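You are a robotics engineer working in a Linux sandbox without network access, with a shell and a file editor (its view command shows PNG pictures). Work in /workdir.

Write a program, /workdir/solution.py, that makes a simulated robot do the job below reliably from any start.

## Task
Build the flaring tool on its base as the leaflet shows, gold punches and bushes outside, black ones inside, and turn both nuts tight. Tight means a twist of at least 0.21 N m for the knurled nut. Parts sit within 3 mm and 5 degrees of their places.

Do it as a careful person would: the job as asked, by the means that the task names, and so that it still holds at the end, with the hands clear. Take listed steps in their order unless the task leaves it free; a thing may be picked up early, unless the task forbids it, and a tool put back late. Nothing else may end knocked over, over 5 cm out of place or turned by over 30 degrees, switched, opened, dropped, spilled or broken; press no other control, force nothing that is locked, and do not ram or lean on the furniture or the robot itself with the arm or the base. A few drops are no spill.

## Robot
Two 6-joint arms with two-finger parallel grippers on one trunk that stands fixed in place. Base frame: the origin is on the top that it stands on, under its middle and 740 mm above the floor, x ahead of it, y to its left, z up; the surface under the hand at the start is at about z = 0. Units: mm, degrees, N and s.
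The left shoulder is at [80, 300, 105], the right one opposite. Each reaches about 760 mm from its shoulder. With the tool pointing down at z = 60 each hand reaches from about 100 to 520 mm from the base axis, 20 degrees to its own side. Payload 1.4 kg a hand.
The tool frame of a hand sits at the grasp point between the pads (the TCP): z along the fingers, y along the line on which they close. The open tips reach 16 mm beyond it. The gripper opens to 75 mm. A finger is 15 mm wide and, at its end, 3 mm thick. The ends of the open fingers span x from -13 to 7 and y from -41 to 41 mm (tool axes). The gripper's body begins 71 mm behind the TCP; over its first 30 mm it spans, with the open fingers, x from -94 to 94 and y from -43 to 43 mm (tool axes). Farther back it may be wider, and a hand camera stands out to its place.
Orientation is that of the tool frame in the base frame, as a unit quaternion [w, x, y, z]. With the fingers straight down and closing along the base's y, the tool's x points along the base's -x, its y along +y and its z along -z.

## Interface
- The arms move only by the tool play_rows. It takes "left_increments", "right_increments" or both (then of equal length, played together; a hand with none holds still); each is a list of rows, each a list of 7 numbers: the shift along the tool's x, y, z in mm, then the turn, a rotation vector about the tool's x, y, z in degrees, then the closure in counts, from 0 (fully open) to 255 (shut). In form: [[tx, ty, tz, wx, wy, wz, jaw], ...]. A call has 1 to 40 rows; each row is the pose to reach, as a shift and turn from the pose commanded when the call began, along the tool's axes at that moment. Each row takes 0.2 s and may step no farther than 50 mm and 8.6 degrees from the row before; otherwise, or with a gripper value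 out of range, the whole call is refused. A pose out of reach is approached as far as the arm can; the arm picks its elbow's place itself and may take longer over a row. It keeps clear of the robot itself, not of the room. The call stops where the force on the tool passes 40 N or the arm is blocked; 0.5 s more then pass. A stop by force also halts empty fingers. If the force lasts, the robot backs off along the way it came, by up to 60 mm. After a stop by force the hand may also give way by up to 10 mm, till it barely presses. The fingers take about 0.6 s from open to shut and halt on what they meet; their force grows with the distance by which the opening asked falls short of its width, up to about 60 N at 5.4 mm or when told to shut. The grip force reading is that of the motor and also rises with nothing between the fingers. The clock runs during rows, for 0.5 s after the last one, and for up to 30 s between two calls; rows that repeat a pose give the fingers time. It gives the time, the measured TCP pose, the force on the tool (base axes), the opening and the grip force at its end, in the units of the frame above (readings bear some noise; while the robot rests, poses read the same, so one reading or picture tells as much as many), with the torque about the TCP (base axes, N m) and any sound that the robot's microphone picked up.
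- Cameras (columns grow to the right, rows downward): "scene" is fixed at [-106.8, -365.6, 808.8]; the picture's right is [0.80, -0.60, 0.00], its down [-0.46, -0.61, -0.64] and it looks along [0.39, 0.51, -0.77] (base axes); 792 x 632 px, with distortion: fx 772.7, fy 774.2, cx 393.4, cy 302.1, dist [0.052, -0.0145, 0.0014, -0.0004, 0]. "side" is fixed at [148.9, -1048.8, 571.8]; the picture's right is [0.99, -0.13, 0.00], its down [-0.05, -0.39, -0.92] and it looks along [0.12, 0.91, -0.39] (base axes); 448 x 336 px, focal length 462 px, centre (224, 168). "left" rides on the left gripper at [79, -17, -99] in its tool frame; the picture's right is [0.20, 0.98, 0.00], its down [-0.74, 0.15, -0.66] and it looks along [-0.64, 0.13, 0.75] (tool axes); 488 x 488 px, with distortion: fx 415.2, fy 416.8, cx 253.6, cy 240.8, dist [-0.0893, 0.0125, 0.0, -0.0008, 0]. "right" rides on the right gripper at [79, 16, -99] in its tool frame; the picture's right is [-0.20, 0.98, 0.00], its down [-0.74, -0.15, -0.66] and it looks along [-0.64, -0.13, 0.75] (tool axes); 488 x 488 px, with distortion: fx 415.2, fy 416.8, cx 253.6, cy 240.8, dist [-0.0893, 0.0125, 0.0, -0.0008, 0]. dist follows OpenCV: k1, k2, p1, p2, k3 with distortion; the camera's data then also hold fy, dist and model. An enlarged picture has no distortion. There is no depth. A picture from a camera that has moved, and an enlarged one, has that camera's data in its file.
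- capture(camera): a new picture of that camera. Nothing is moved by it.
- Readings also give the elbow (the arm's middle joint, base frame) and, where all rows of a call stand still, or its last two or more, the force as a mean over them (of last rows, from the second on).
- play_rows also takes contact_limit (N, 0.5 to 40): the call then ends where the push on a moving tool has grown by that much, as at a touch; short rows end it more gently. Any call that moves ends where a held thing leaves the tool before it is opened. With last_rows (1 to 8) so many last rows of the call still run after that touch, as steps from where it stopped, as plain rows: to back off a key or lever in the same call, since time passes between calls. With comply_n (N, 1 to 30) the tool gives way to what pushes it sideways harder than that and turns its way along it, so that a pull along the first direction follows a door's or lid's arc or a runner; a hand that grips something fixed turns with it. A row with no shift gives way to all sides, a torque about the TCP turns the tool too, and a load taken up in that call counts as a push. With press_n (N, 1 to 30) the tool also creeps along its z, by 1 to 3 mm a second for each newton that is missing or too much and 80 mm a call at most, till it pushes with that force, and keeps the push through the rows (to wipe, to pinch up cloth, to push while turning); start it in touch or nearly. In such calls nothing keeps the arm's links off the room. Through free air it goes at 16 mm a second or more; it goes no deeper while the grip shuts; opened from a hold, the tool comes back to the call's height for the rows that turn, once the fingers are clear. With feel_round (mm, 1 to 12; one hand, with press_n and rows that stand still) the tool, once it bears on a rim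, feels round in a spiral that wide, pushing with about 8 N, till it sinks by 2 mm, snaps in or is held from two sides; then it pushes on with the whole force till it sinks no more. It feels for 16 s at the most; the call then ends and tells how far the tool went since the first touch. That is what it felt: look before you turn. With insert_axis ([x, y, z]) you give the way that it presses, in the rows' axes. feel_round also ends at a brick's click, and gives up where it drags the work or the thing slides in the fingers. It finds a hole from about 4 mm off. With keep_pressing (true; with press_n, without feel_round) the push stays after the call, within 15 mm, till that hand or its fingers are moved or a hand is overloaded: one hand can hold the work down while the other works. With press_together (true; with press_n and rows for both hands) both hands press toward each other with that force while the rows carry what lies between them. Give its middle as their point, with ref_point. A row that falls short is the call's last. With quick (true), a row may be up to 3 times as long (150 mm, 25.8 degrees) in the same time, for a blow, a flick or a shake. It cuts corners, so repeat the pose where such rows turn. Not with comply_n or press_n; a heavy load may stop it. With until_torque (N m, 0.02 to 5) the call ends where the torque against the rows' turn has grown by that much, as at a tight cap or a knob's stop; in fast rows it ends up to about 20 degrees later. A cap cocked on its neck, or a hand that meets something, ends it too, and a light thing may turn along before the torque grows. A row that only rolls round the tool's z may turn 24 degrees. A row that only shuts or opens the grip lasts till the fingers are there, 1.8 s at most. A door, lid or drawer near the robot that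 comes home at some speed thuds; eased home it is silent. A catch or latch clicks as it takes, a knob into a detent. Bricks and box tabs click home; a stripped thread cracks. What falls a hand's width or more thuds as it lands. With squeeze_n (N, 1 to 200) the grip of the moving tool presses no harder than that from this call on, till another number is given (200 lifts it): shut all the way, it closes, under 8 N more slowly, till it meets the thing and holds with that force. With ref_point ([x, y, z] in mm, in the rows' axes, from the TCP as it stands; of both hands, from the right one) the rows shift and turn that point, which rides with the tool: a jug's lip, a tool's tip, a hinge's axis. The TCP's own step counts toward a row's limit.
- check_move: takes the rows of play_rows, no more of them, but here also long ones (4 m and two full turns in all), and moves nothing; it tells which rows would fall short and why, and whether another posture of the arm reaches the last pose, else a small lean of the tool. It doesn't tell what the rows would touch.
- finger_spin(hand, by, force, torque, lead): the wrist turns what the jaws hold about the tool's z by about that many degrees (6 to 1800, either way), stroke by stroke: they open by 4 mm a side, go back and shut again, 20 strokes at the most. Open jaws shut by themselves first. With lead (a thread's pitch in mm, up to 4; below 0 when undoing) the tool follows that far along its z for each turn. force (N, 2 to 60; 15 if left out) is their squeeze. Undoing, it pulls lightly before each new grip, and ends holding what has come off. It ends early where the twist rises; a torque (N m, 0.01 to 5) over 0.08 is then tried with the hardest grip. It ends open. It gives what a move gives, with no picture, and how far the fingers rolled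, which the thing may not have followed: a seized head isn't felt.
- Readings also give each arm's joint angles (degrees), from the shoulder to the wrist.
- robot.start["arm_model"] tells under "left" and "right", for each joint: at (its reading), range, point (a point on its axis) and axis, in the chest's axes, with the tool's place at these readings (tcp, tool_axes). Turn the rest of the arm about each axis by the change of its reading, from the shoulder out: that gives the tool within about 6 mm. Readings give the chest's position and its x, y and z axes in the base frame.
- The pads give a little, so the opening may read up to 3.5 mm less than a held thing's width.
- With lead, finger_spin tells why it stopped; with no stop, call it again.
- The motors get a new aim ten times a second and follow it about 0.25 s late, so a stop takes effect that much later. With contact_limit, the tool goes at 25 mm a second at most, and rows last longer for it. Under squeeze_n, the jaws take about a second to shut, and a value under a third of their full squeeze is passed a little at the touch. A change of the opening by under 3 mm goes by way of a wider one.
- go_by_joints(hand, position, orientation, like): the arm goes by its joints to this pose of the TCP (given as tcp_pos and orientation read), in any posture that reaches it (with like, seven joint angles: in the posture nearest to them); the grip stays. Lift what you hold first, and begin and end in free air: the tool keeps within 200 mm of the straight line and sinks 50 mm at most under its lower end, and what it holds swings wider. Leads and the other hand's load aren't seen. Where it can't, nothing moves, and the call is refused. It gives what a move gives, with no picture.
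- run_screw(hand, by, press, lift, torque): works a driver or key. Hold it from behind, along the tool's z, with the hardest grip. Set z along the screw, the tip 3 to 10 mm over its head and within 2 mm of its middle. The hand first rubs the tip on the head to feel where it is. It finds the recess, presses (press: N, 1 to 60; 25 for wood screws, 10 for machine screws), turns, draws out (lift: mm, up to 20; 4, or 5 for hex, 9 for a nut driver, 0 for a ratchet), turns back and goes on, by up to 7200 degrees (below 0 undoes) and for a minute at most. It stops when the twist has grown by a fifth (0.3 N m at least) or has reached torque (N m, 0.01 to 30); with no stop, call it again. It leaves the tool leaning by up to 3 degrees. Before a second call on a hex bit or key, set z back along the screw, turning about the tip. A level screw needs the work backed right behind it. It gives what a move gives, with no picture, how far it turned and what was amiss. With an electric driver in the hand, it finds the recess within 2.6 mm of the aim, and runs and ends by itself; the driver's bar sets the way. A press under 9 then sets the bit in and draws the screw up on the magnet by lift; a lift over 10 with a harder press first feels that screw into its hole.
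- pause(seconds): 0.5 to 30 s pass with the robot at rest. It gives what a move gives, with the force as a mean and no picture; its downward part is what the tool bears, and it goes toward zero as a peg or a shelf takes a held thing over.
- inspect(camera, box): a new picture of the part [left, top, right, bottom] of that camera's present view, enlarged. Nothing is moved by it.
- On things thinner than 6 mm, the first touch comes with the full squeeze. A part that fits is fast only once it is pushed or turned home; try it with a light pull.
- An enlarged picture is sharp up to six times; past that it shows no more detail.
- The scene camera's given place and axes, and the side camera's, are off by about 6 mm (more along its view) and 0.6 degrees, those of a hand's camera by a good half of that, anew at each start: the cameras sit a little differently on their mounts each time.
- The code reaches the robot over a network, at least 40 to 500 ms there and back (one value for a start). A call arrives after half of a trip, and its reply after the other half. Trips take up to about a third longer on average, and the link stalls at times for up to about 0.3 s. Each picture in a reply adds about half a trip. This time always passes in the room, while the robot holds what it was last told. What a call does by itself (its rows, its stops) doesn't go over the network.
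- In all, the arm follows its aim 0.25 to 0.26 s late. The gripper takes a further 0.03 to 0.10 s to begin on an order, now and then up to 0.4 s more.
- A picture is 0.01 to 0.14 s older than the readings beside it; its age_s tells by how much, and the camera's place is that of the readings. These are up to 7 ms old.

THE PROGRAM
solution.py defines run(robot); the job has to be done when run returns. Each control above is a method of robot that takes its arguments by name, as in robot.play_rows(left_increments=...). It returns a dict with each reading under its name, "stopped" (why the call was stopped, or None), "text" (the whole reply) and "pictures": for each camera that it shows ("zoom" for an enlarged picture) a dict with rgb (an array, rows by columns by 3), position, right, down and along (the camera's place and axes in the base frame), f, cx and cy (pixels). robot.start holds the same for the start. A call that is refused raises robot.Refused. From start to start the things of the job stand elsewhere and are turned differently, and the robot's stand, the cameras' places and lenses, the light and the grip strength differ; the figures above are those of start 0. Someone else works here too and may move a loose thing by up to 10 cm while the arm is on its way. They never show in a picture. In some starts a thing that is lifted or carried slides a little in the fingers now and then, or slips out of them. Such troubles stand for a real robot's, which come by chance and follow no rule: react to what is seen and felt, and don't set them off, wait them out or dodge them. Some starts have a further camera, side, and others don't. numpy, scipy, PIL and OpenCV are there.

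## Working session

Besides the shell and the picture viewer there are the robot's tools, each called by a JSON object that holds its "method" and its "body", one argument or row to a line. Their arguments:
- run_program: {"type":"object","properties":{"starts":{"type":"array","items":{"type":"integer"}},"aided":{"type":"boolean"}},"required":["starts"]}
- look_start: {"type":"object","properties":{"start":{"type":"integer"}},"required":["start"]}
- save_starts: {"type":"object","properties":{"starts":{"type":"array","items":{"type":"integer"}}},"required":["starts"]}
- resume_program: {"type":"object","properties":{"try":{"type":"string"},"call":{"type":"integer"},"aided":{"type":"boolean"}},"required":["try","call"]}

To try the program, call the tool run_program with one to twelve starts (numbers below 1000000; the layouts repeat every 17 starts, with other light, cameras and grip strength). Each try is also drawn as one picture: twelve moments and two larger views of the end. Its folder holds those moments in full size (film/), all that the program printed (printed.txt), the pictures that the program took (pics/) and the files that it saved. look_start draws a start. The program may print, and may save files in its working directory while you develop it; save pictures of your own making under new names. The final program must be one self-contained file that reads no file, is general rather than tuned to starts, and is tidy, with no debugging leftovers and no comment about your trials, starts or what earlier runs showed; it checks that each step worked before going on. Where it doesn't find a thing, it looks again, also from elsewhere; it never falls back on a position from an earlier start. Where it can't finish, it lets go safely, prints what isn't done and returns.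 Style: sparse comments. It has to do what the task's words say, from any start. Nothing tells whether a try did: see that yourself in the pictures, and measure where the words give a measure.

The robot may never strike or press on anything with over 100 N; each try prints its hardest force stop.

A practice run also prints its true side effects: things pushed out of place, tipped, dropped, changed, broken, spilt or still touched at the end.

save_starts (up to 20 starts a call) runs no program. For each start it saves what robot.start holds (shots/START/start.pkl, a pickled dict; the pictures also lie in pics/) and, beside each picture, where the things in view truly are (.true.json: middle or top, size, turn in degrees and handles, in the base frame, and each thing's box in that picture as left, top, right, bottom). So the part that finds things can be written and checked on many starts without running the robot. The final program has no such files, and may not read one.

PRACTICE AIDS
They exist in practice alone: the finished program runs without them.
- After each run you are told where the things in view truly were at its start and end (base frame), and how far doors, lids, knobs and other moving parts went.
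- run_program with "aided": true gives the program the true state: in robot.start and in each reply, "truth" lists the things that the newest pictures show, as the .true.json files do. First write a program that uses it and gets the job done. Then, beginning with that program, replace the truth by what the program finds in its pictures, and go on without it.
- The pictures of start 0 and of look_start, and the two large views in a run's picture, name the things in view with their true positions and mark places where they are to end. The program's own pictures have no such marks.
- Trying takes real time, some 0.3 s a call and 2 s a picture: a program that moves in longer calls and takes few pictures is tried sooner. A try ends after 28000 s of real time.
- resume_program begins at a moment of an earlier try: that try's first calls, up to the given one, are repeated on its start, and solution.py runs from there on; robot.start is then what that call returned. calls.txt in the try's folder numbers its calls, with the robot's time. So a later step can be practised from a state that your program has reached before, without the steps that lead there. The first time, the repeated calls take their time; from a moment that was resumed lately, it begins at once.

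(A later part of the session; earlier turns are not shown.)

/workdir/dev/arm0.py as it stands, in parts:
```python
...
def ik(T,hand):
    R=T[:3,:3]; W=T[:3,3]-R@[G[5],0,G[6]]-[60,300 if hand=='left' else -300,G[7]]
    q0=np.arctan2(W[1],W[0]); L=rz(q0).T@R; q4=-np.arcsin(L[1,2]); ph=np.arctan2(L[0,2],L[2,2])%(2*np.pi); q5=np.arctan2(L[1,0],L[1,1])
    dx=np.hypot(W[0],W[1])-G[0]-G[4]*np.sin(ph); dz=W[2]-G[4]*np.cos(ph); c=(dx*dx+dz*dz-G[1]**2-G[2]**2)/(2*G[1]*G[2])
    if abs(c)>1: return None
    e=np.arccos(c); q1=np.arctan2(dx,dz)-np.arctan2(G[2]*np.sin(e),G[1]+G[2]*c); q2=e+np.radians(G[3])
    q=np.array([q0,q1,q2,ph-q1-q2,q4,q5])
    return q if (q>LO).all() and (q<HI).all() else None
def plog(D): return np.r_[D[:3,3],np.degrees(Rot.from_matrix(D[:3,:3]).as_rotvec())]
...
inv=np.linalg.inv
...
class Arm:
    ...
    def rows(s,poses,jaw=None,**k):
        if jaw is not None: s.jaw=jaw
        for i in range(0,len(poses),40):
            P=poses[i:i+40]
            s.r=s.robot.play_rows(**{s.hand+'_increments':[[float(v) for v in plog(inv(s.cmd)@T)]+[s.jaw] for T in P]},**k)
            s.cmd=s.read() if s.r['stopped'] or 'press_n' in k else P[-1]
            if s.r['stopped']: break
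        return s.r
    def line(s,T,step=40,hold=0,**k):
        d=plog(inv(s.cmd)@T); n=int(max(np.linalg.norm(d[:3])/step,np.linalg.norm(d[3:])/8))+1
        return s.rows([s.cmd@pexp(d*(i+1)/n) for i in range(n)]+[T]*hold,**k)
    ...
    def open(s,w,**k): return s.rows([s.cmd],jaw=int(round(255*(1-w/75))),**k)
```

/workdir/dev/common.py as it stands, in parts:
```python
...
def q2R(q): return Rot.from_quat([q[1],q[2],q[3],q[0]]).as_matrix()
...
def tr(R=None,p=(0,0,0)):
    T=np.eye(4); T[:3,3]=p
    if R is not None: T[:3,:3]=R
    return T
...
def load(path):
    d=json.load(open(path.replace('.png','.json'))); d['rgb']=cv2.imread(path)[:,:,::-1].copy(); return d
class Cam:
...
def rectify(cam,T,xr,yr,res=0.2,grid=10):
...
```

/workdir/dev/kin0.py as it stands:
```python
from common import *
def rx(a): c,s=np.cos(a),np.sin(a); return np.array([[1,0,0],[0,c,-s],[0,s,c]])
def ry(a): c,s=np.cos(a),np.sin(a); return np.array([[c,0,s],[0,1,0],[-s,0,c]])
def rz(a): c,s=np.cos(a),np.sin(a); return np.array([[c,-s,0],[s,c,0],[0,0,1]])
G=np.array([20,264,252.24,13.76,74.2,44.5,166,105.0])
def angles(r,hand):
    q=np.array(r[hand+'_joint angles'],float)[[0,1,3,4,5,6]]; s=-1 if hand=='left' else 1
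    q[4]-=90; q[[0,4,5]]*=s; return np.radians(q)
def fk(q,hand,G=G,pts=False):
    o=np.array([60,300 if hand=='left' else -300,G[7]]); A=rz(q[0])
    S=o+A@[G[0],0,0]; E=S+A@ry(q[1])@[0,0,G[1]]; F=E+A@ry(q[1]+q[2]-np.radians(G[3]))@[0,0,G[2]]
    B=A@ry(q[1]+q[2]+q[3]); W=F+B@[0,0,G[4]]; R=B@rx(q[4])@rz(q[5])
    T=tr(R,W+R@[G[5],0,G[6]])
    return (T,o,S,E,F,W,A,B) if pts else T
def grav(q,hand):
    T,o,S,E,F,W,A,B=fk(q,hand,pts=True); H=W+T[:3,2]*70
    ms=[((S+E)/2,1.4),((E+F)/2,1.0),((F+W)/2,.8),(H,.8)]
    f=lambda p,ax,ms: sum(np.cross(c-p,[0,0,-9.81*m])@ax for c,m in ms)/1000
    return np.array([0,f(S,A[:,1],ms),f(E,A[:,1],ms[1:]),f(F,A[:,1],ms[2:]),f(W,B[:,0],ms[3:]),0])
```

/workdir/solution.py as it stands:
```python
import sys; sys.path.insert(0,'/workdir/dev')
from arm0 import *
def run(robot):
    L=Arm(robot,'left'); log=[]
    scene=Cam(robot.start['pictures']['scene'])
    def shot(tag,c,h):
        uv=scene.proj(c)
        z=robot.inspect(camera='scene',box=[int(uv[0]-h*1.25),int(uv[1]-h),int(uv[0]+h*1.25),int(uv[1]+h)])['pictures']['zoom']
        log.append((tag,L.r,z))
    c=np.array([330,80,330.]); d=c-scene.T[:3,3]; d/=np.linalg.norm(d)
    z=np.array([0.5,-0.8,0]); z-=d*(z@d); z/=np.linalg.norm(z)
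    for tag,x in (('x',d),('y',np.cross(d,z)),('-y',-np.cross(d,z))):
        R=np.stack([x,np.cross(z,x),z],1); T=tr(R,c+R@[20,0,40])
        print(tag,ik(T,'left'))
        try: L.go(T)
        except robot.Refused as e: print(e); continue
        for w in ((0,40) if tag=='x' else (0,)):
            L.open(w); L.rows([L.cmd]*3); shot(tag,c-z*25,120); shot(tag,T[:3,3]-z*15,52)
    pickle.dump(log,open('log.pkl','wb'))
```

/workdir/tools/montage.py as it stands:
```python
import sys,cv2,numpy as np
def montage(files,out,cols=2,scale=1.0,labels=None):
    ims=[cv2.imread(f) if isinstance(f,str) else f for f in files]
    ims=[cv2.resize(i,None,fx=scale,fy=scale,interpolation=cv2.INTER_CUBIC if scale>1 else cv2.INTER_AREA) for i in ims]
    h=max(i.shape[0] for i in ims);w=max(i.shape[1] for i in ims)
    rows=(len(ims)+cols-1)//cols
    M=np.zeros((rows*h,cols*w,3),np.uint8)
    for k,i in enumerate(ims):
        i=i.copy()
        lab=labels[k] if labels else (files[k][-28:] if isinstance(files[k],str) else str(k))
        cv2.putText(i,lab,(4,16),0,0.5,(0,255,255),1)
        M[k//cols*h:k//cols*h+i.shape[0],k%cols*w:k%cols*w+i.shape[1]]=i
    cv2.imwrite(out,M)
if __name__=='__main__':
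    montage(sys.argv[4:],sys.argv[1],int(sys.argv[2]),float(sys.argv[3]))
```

{"method": "run_program", "body": {
  "starts": [10]
}}

```text
start 10: the program ran to its end; ended at 1 s after 3 calls; force stops 0; side effects: none; picture: runs/009_start10/film.png
truly, at the start (base frame, mm): tool base middle [361.0, 112.0, 58.0], turned 50.0 degrees; die plate middle [229.0, -188.0, 7.0], turned -96.0 degrees; punch plate middle [368.0, -138.0, 13.0], turned -163.0 degrees; backing plate middle [567.0, -245.0, 26.0], turned -83.0 degrees; gold die bush middle [317.0, 458.0, 34.0], turned -90.0 degrees; gold punch middle [503.0, 171.0, 5.0], turned -64.0 degrees; black die bush middle [317.0, 354.0, 34.0], turned -90.0 degrees; black punch middle [251.0, 287.0, 5.0], turned -124.0 degrees; black die bush middle [317.0, 302.0, 34.0], turned -90.0 degrees; black punch middle [531.0, 441.0, 5.0], turned -147.0 degrees; gold die bush middle [317.0, 406.0, 34.0], turned -90.0 degrees; gold punch middle [337.0, 230.0, 5.0], turned -100.0 degrees; dowel pin middle [259.0, 462.0, 20.0], turned 118.0 degrees; brass collar middle [421.0, 406.0, 40.0], turned -90.0 degrees; die spring middle [473.0, 406.0, 54.0], turned -90.0 degrees; dowel pin middle [211.0, 178.0, 20.0], turned 74.0 degrees
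truly, at the end (base frame, mm): tool base middle [361.0, 112.0, 58.0], turned 50.0 degrees; die plate middle [229.0, -188.0, 7.0], turned -96.0 degrees; punch plate middle [368.0, -138.0, 13.0], turned -163.0 degrees; backing plate middle [567.0, -245.0, 26.0], turned -83.0 degrees; gold die bush middle [317.0, 458.0, 34.0], turned -90.0 degrees; gold punch middle [503.0, 171.0, 5.0], turned -64.0 degrees; black die bush middle [317.0, 354.0, 34.0], turned -90.0 degrees; black punch middle [251.0, 287.0, 5.0], turned -124.0 degrees; black die bush middle [317.0, 302.0, 34.0], turned -90.0 degrees; black punch middle [531.0, 441.0, 5.0], turned -147.0 degrees; gold die bush middle [317.0, 406.0, 34.0], turned -90.0 degrees; gold punch middle [337.0, 230.0, 5.0], turned -100.0 degrees; dowel pin middle [259.0, 462.0, 20.0], turned 118.0 degrees; brass collar middle [421.0, 406.0, 40.0], turned -90.0 degrees; die spring middle [473.0, 406.0, 54.0], turned -90.0 degrees; dowel pin middle [211.0, 178.0, 20.0], turned 74.0 degrees
x [-0.48718992 -0.37900192  2.45244536 -0.88888131  0.58041772  0.06258219]
it found no way there; nothing moved
y [-0.4040221  -0.25099736  2.43962722 -1.02701738  0.65710602 -1.54774817]
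it found no way there; nothing moved
-y [-0.56789289 -0.34369017  2.54404472 -0.99784464  0.50538146  1.66809221]
it found no way there; nothing moved
```

```bash
cd /workdir; cat > /tmp/a.py <<'E'
import sys; sys.path[:0]=['/workdir/dev','/workdir/tools']
from common import *
from montage import montage
log=pickle.load(open('runs/009_start10/log.pkl','rb'))
ims=[]
for k,(tag,r,p) in enumerate(log):
    cam=Cam(p); cam.rgb=(255*(cam.rgb/255.)**0.6).astype(np.uint8); T=tr(q2R(r['left_orientation']),r['left_tcp_pos'])
    if 'y' in tag: A=T@tr(np.array([[1,0,0],[0,0,-1],[0,1,0]],float),[0,0,0])
    else: A=T@tr(np.array([[0,0,1],[1,0,0],[0,1,0]],float),[0,0,0])
    if k%2==0: ims.append(rectify(cam,A,(-120,120),(-190,30),0.4,20))
    else: ims.append(rectify(cam,A,(-60,60),(-75,35),0.2))
montage([ims[k] for k in (0,2,3,4,5,6) if k<len(ims)],'viz/m1.png',3)
E
python3 /tmp/a.py
```

```text
Traceback (most recent call last):
  File "/tmp/a.py", line 12, in <module>
    montage([ims[k] for k in (0,2,3,4,5,6) if k<len(ims)],'viz/m1.png',3)
    ~~~~~~~^^^^^^^^^^^^^^^^^^^^^^^^^^^^^^^^^^^^^^^^^^^^^^^^^^^^^^^^^^^^^^
  File "/workdir/tools/montage.py", line 5, in montage
    h=max(i.shape[0] for i in ims);w=max(i.shape[1] for i in ims)
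ValueError: max() iterable argument is empty
```

View /workdir/viz/m1.png

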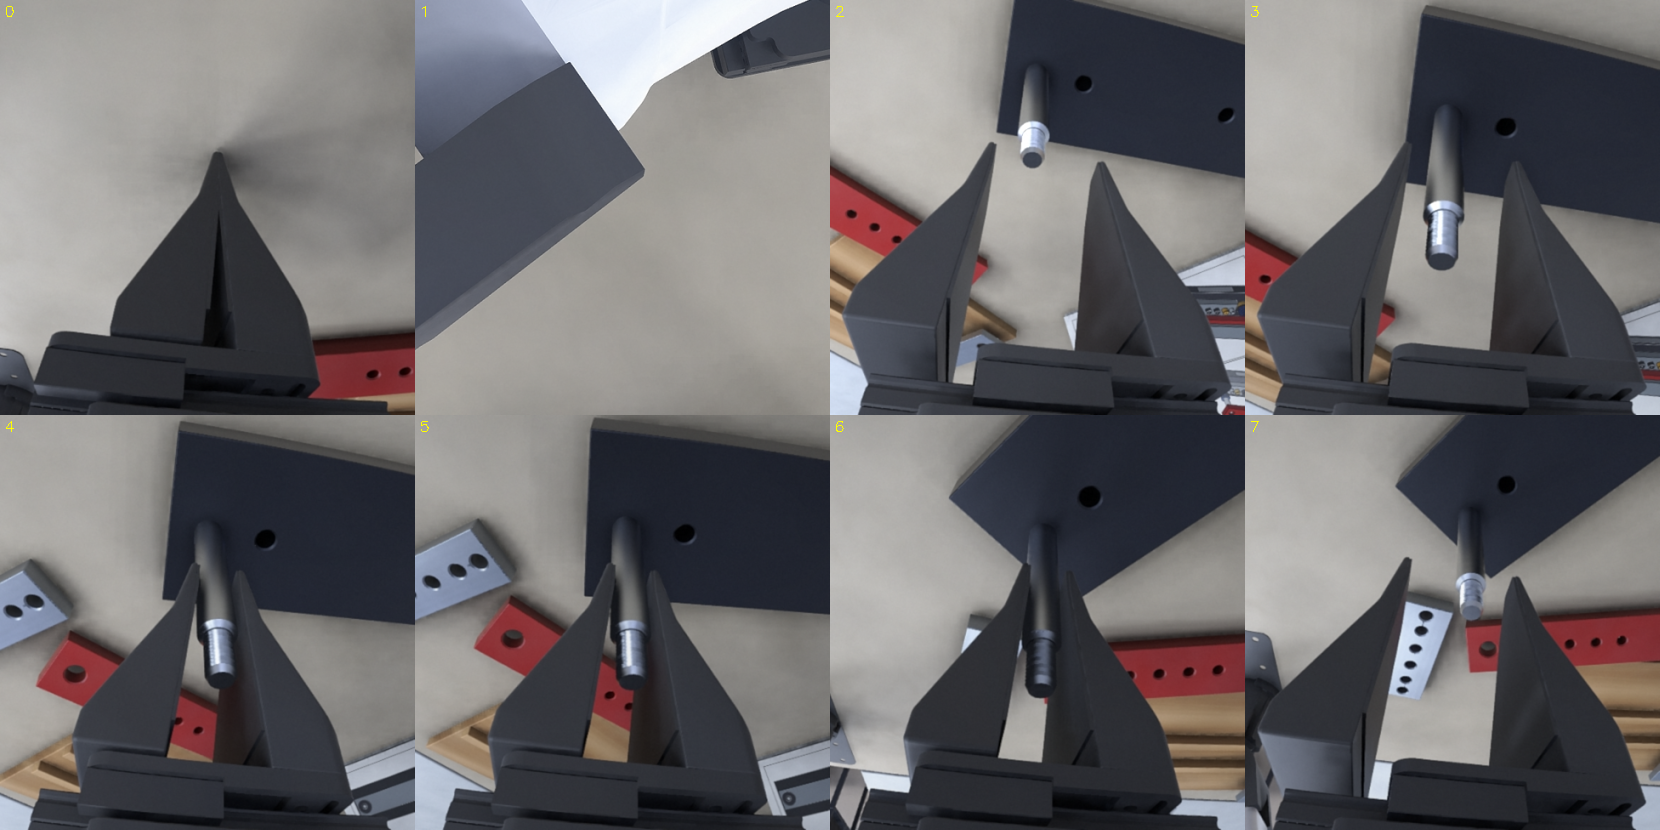

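```bash
cd /workdir; cat >> dev/arm0.py <<'E'
    def swing(s,T,hold=0,**k):
        a,b=ik(s.cmd,s.hand),ik(T,s.hand); P=[fk(a+(b-a)*t,s.hand) for t in np.linspace(0,1,30)]
        d=np.array([plog(inv(A)@B) for A,B in zip(P,P[1:])])
        n=int(29*max(np.linalg.norm(d[:,:3],axis=1).max()/45,np.linalg.norm(d[:,3:],axis=1).max()/8))+1
        return s.rows([fk(a+(b-a)*(i+1)/n,s.hand) for i in range(n)]+[T]*hold,**k)
E
sed -i 's/try: L.go(T)/try: L.swing(T); L.show(tag)/' solution.py; sed -i 's/009_/010_/' /tmp/a.py
```

```text
(no output)
```

{"method": "run_program", "body": {
  "starts": [10]
}}

```text
start 10: the program ran to its end; ended at 29 s after 19 calls; force stops 0; side effects: none; picture: runs/010_start10/film.png
truly, at the start (base frame, mm): tool base middle [361.0, 112.0, 58.0], turned 50.0 degrees; die plate middle [229.0, -188.0, 7.0], turned -96.0 degrees; punch plate middle [368.0, -138.0, 13.0], turned -163.0 degrees; backing plate middle [567.0, -245.0, 26.0], turned -83.0 degrees; gold die bush middle [317.0, 458.0, 34.0], turned -90.0 degrees; gold punch middle [503.0, 171.0, 5.0], turned -64.0 degrees; black die bush middle [317.0, 354.0, 34.0], turned -90.0 degrees; black punch middle [251.0, 287.0, 5.0], turned -124.0 degrees; black die bush middle [317.0, 302.0, 34.0], turned -90.0 degrees; black punch middle [531.0, 441.0, 5.0], turned -147.0 degrees; gold die bush middle [317.0, 406.0, 34.0], turned -90.0 degrees; gold punch middle [337.0, 230.0, 5.0], turned -100.0 degrees; dowel pin middle [259.0, 462.0, 20.0], turned 118.0 degrees; brass collar middle [421.0, 406.0, 40.0], turned -90.0 degrees; die spring middle [473.0, 406.0, 54.0], turned -90.0 degrees; dowel pin middle [211.0, 178.0, 20.0], turned 74.0 degrees
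truly, at the end (base frame, mm): tool base middle [361.0, 112.0, 58.0], turned 50.0 degrees; die plate middle [229.0, -188.0, 7.0], turned -96.0 degrees; punch plate middle [368.0, -138.0, 13.0], turned -163.0 degrees; backing plate middle [567.0, -245.0, 26.0], turned -83.0 degrees; gold die bush middle [317.0, 458.0, 34.0], turned -90.0 degrees; gold punch middle [503.0, 171.0, 5.0], turned -64.0 degrees; black die bush middle [317.0, 354.0, 34.0], turned -90.0 degrees; black punch middle [251.0, 287.0, 5.0], turned -124.0 degrees; black die bush middle [317.0, 302.0, 34.0], turned -90.0 degrees; black punch middle [531.0, 441.0, 5.0], turned -147.0 degrees; gold die bush middle [317.0, 406.0, 34.0], turned -90.0 degrees; gold punch middle [337.0, 230.0, 5.0], turned -100.0 degrees; dowel pin middle [259.0, 462.0, 20.0], turned 118.0 degrees; brass collar middle [421.0, 406.0, 40.0], turned -90.0 degrees; die spring middle [473.0, 406.0, 54.0], turned -90.0 degrees; dowel pin middle [211.0, 178.0, 20.0], turned 74.0 degrees
x [-0.48718992 -0.37900192  2.45244536 -0.88888131  0.58041772  0.06258219]
x t 4.9 [358.1, 45.0, 322.6] err [ 2.6  3.1 -0.7 -0.   0.4  0. ] F [-2.0, -1.0, -0.2] M [0.02, 0.04, 0.09] w 75.0 0.0 None {}
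y [-0.4040221  -0.25099736  2.43962722 -1.02701738  0.65710602 -1.54774817]
y t 16.0 [331.1, 35.3, 338.0] err [-0.2 -0.4  0.9 -0.3 -0.2  0. ] F [-3.3, 1.0, -1.0] M [0.02, 0.06, 0.06] w 40.0 0.0 None {}
-y [-0.56789289 -0.34369017  2.54404472 -0.99784464  0.50538146  1.66809221]
-y t 25.0 [363.0, 55.6, 349.7] err [-0.3  1.7  1.  -0.1 -0.1 -0.5] F [2.7, -1.6, 0.2] M [0.01, 0.02, -0.07] w 0.0 45.1 None {}
```

```bash
cd /workdir; rm viz/m1.png; python3 /tmp/a.py
```

```text
(no output)
```

View /workdir/viz/m1.png

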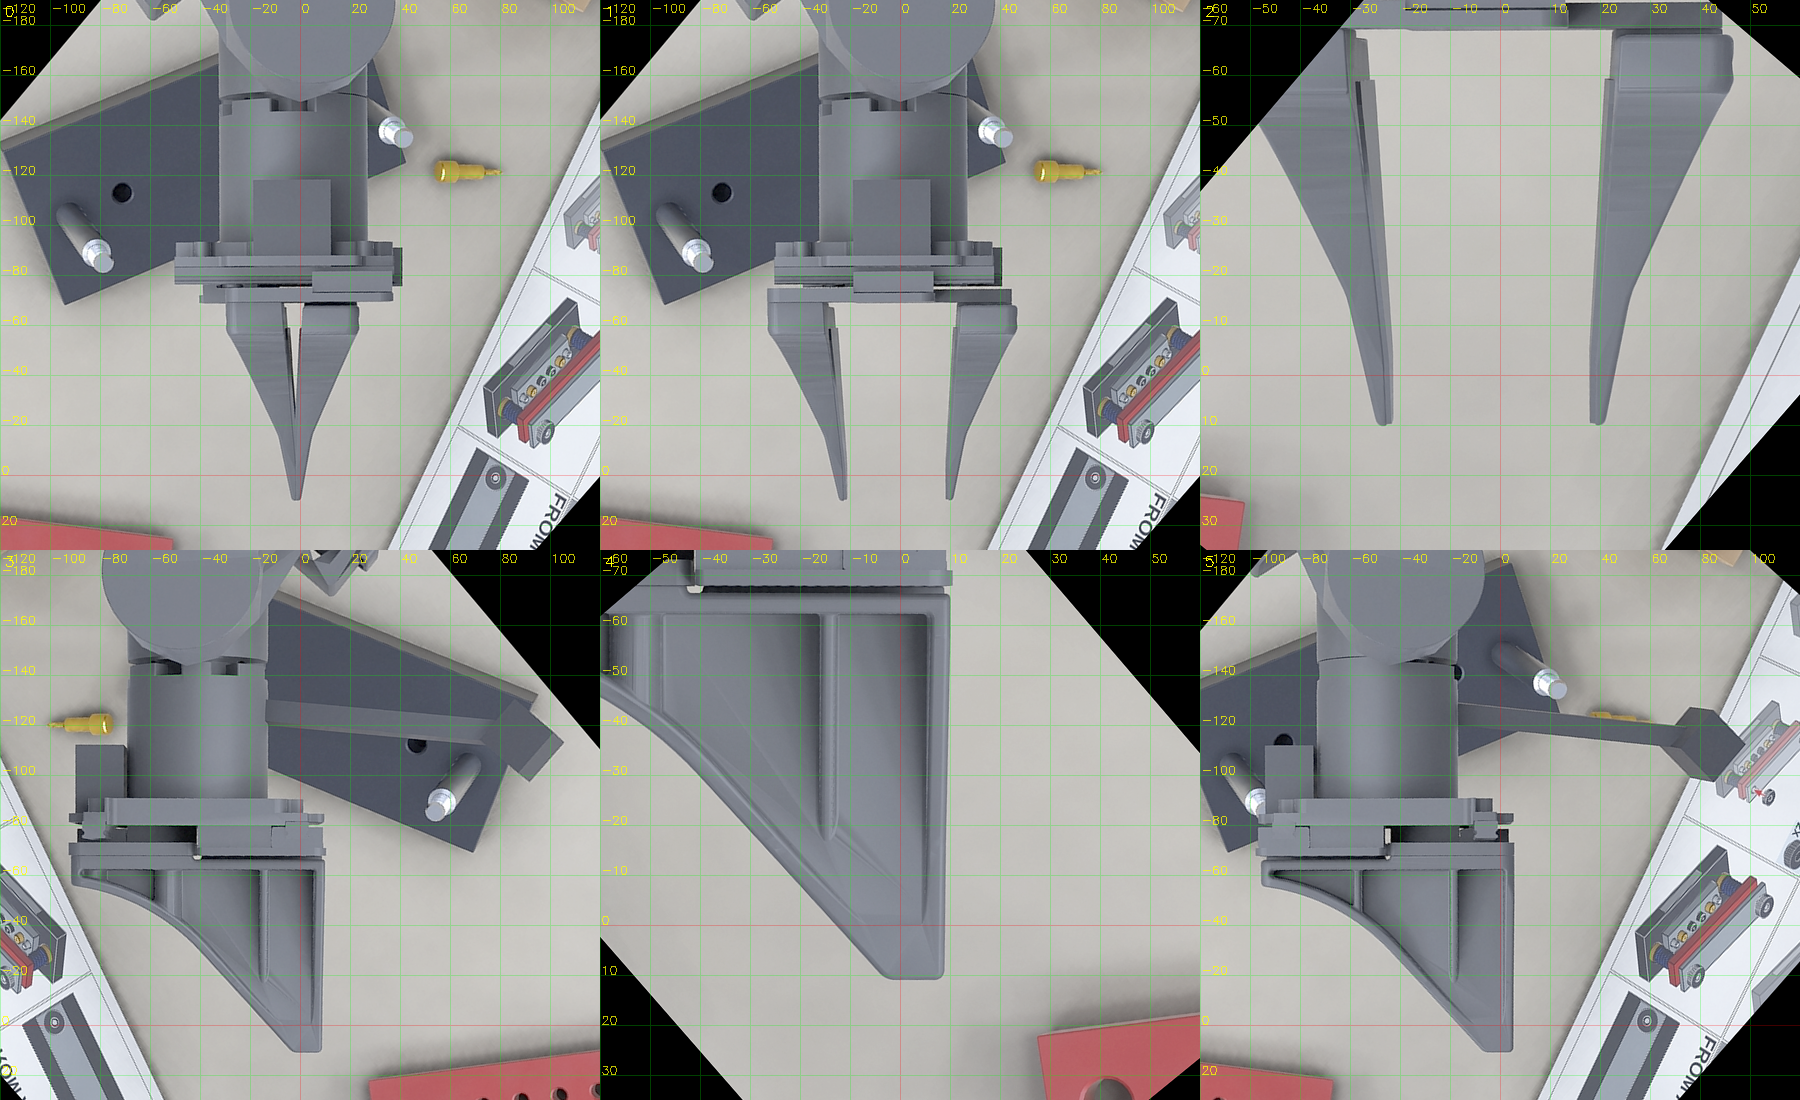

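```bash
cd /workdir
cat > solution.py <<'E'
import sys; sys.path.insert(0,'/workdir/dev')
from arm0 import *
import time
def caps(q,hand):
    T,o,S,E,F,W,A,B=fk(q,hand,pts=True); K=E+A@ry(q[1]+q[2])@[-60,0,0]
    return [(o*[1,1,0],o,50),(S,E,50),(E,K,50),(K,F,45),(F,W+T[:3,2]*90,75),(W+T[:3,2]*90,T[:3,3],45),(T[:3,3]-T[:3,2]*110,T[:3,:3]@[87,0,-107]+T[:3,3],30)]
def covered(cam,C,P):
    o=cam.T[:3,3]; D=P-o; D/=np.linalg.norm(D,axis=1)[:,None]; out=np.zeros(len(P),bool)
    for a,b,r in C:
        for t in np.linspace(0,1,8):
            out|=np.linalg.norm(np.cross(a+(b-a)*t-o,D),axis=1)<r
    return out
def run(robot):
    log=[]; t0=time.time()
    scene=Cam(robot.start['pictures']['scene'])
    X,Y=np.meshgrid(np.arange(120,640,20.),np.arange(-520,620,20.)); P=np.stack([X.ravel(),Y.ravel(),0*X.ravel()],1)
    arms=[Arm(robot,h) for h in ('left','right')]
    for a in arms:
        s=1 if a.hand=='left' else -1
        Q=[np.radians([s*y,q1,q2,q3,0,0]) for y in (60,90,120,140) for q1,q2,q3 in ((-10,95,70),(25,65,70),(-45,130,65))]
        q=min(Q,key=lambda q:covered(scene,caps(q,a.hand),P).sum()+abs(q[0])*3)
        print(np.degrees(q).round())
        T=a.cmd.copy(); q0=ik(T,a.hand); T[2,3]+=25; a.line(T)
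        a.swing(fk(np.r_[q0[0],np.radians([0,85,75,0,0])],a.hand))
        a.swing(fk(q,a.hand),hold=2)
    last=arms[1].r
    z=robot.capture(camera='scene'); log.append(('scene',last,z['pictures']['scene'],z.get('truth')))
    for i in range(3):
        for j in range(3):
            x=int(i*(792-290)/2); y=int(j*(632-231)/2)
            z=robot.inspect(camera='scene',box=[x,y,x+290,y+231]); log.append(('tile',last,z['pictures']['zoom'],None))
    for a in arms:
        s=1 if a.hand=='left' else -1
        q0=ik(a.cmd,a.hand); a.swing(fk(np.r_[q0[0],np.radians([0,85,75,0,0])],a.hand))
        for az,r,roll,side in ((50,250,80,0),(15,170,0,15),(-15,330,-100,0),(-30,200,-30,-15),(-45,330,20,10),(-20,330,100,0),(-65,300,60,0)):
            R=rz(np.radians(s*az))@ry(np.radians(172))@rx(np.radians(side))@rz(np.radians(s*roll))
            W=np.array([60,300*s,335])+rz(np.radians(s*az))@[r,0,0]; T=tr(R,W+R@[44,0,166.3])
            if ik(T,a.hand) is None: print('no',az); continue
            a.swing(T,hold=3); z=robot.capture(camera=a.hand); log.append((a.hand,a.r,z['pictures'][a.hand],None))
            if az==50: z=robot.inspect(camera=a.hand,box=[110,100,400,390]); log.append((a.hand+'tips',a.r,z['pictures']['zoom'],None))
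        a.swing(fk(np.radians([s*45,0,85,75,0,0]),a.hand))
    pickle.dump(log,open('log.pkl','wb')); print(t0,time.time())
E
```

```text
(no output)
```

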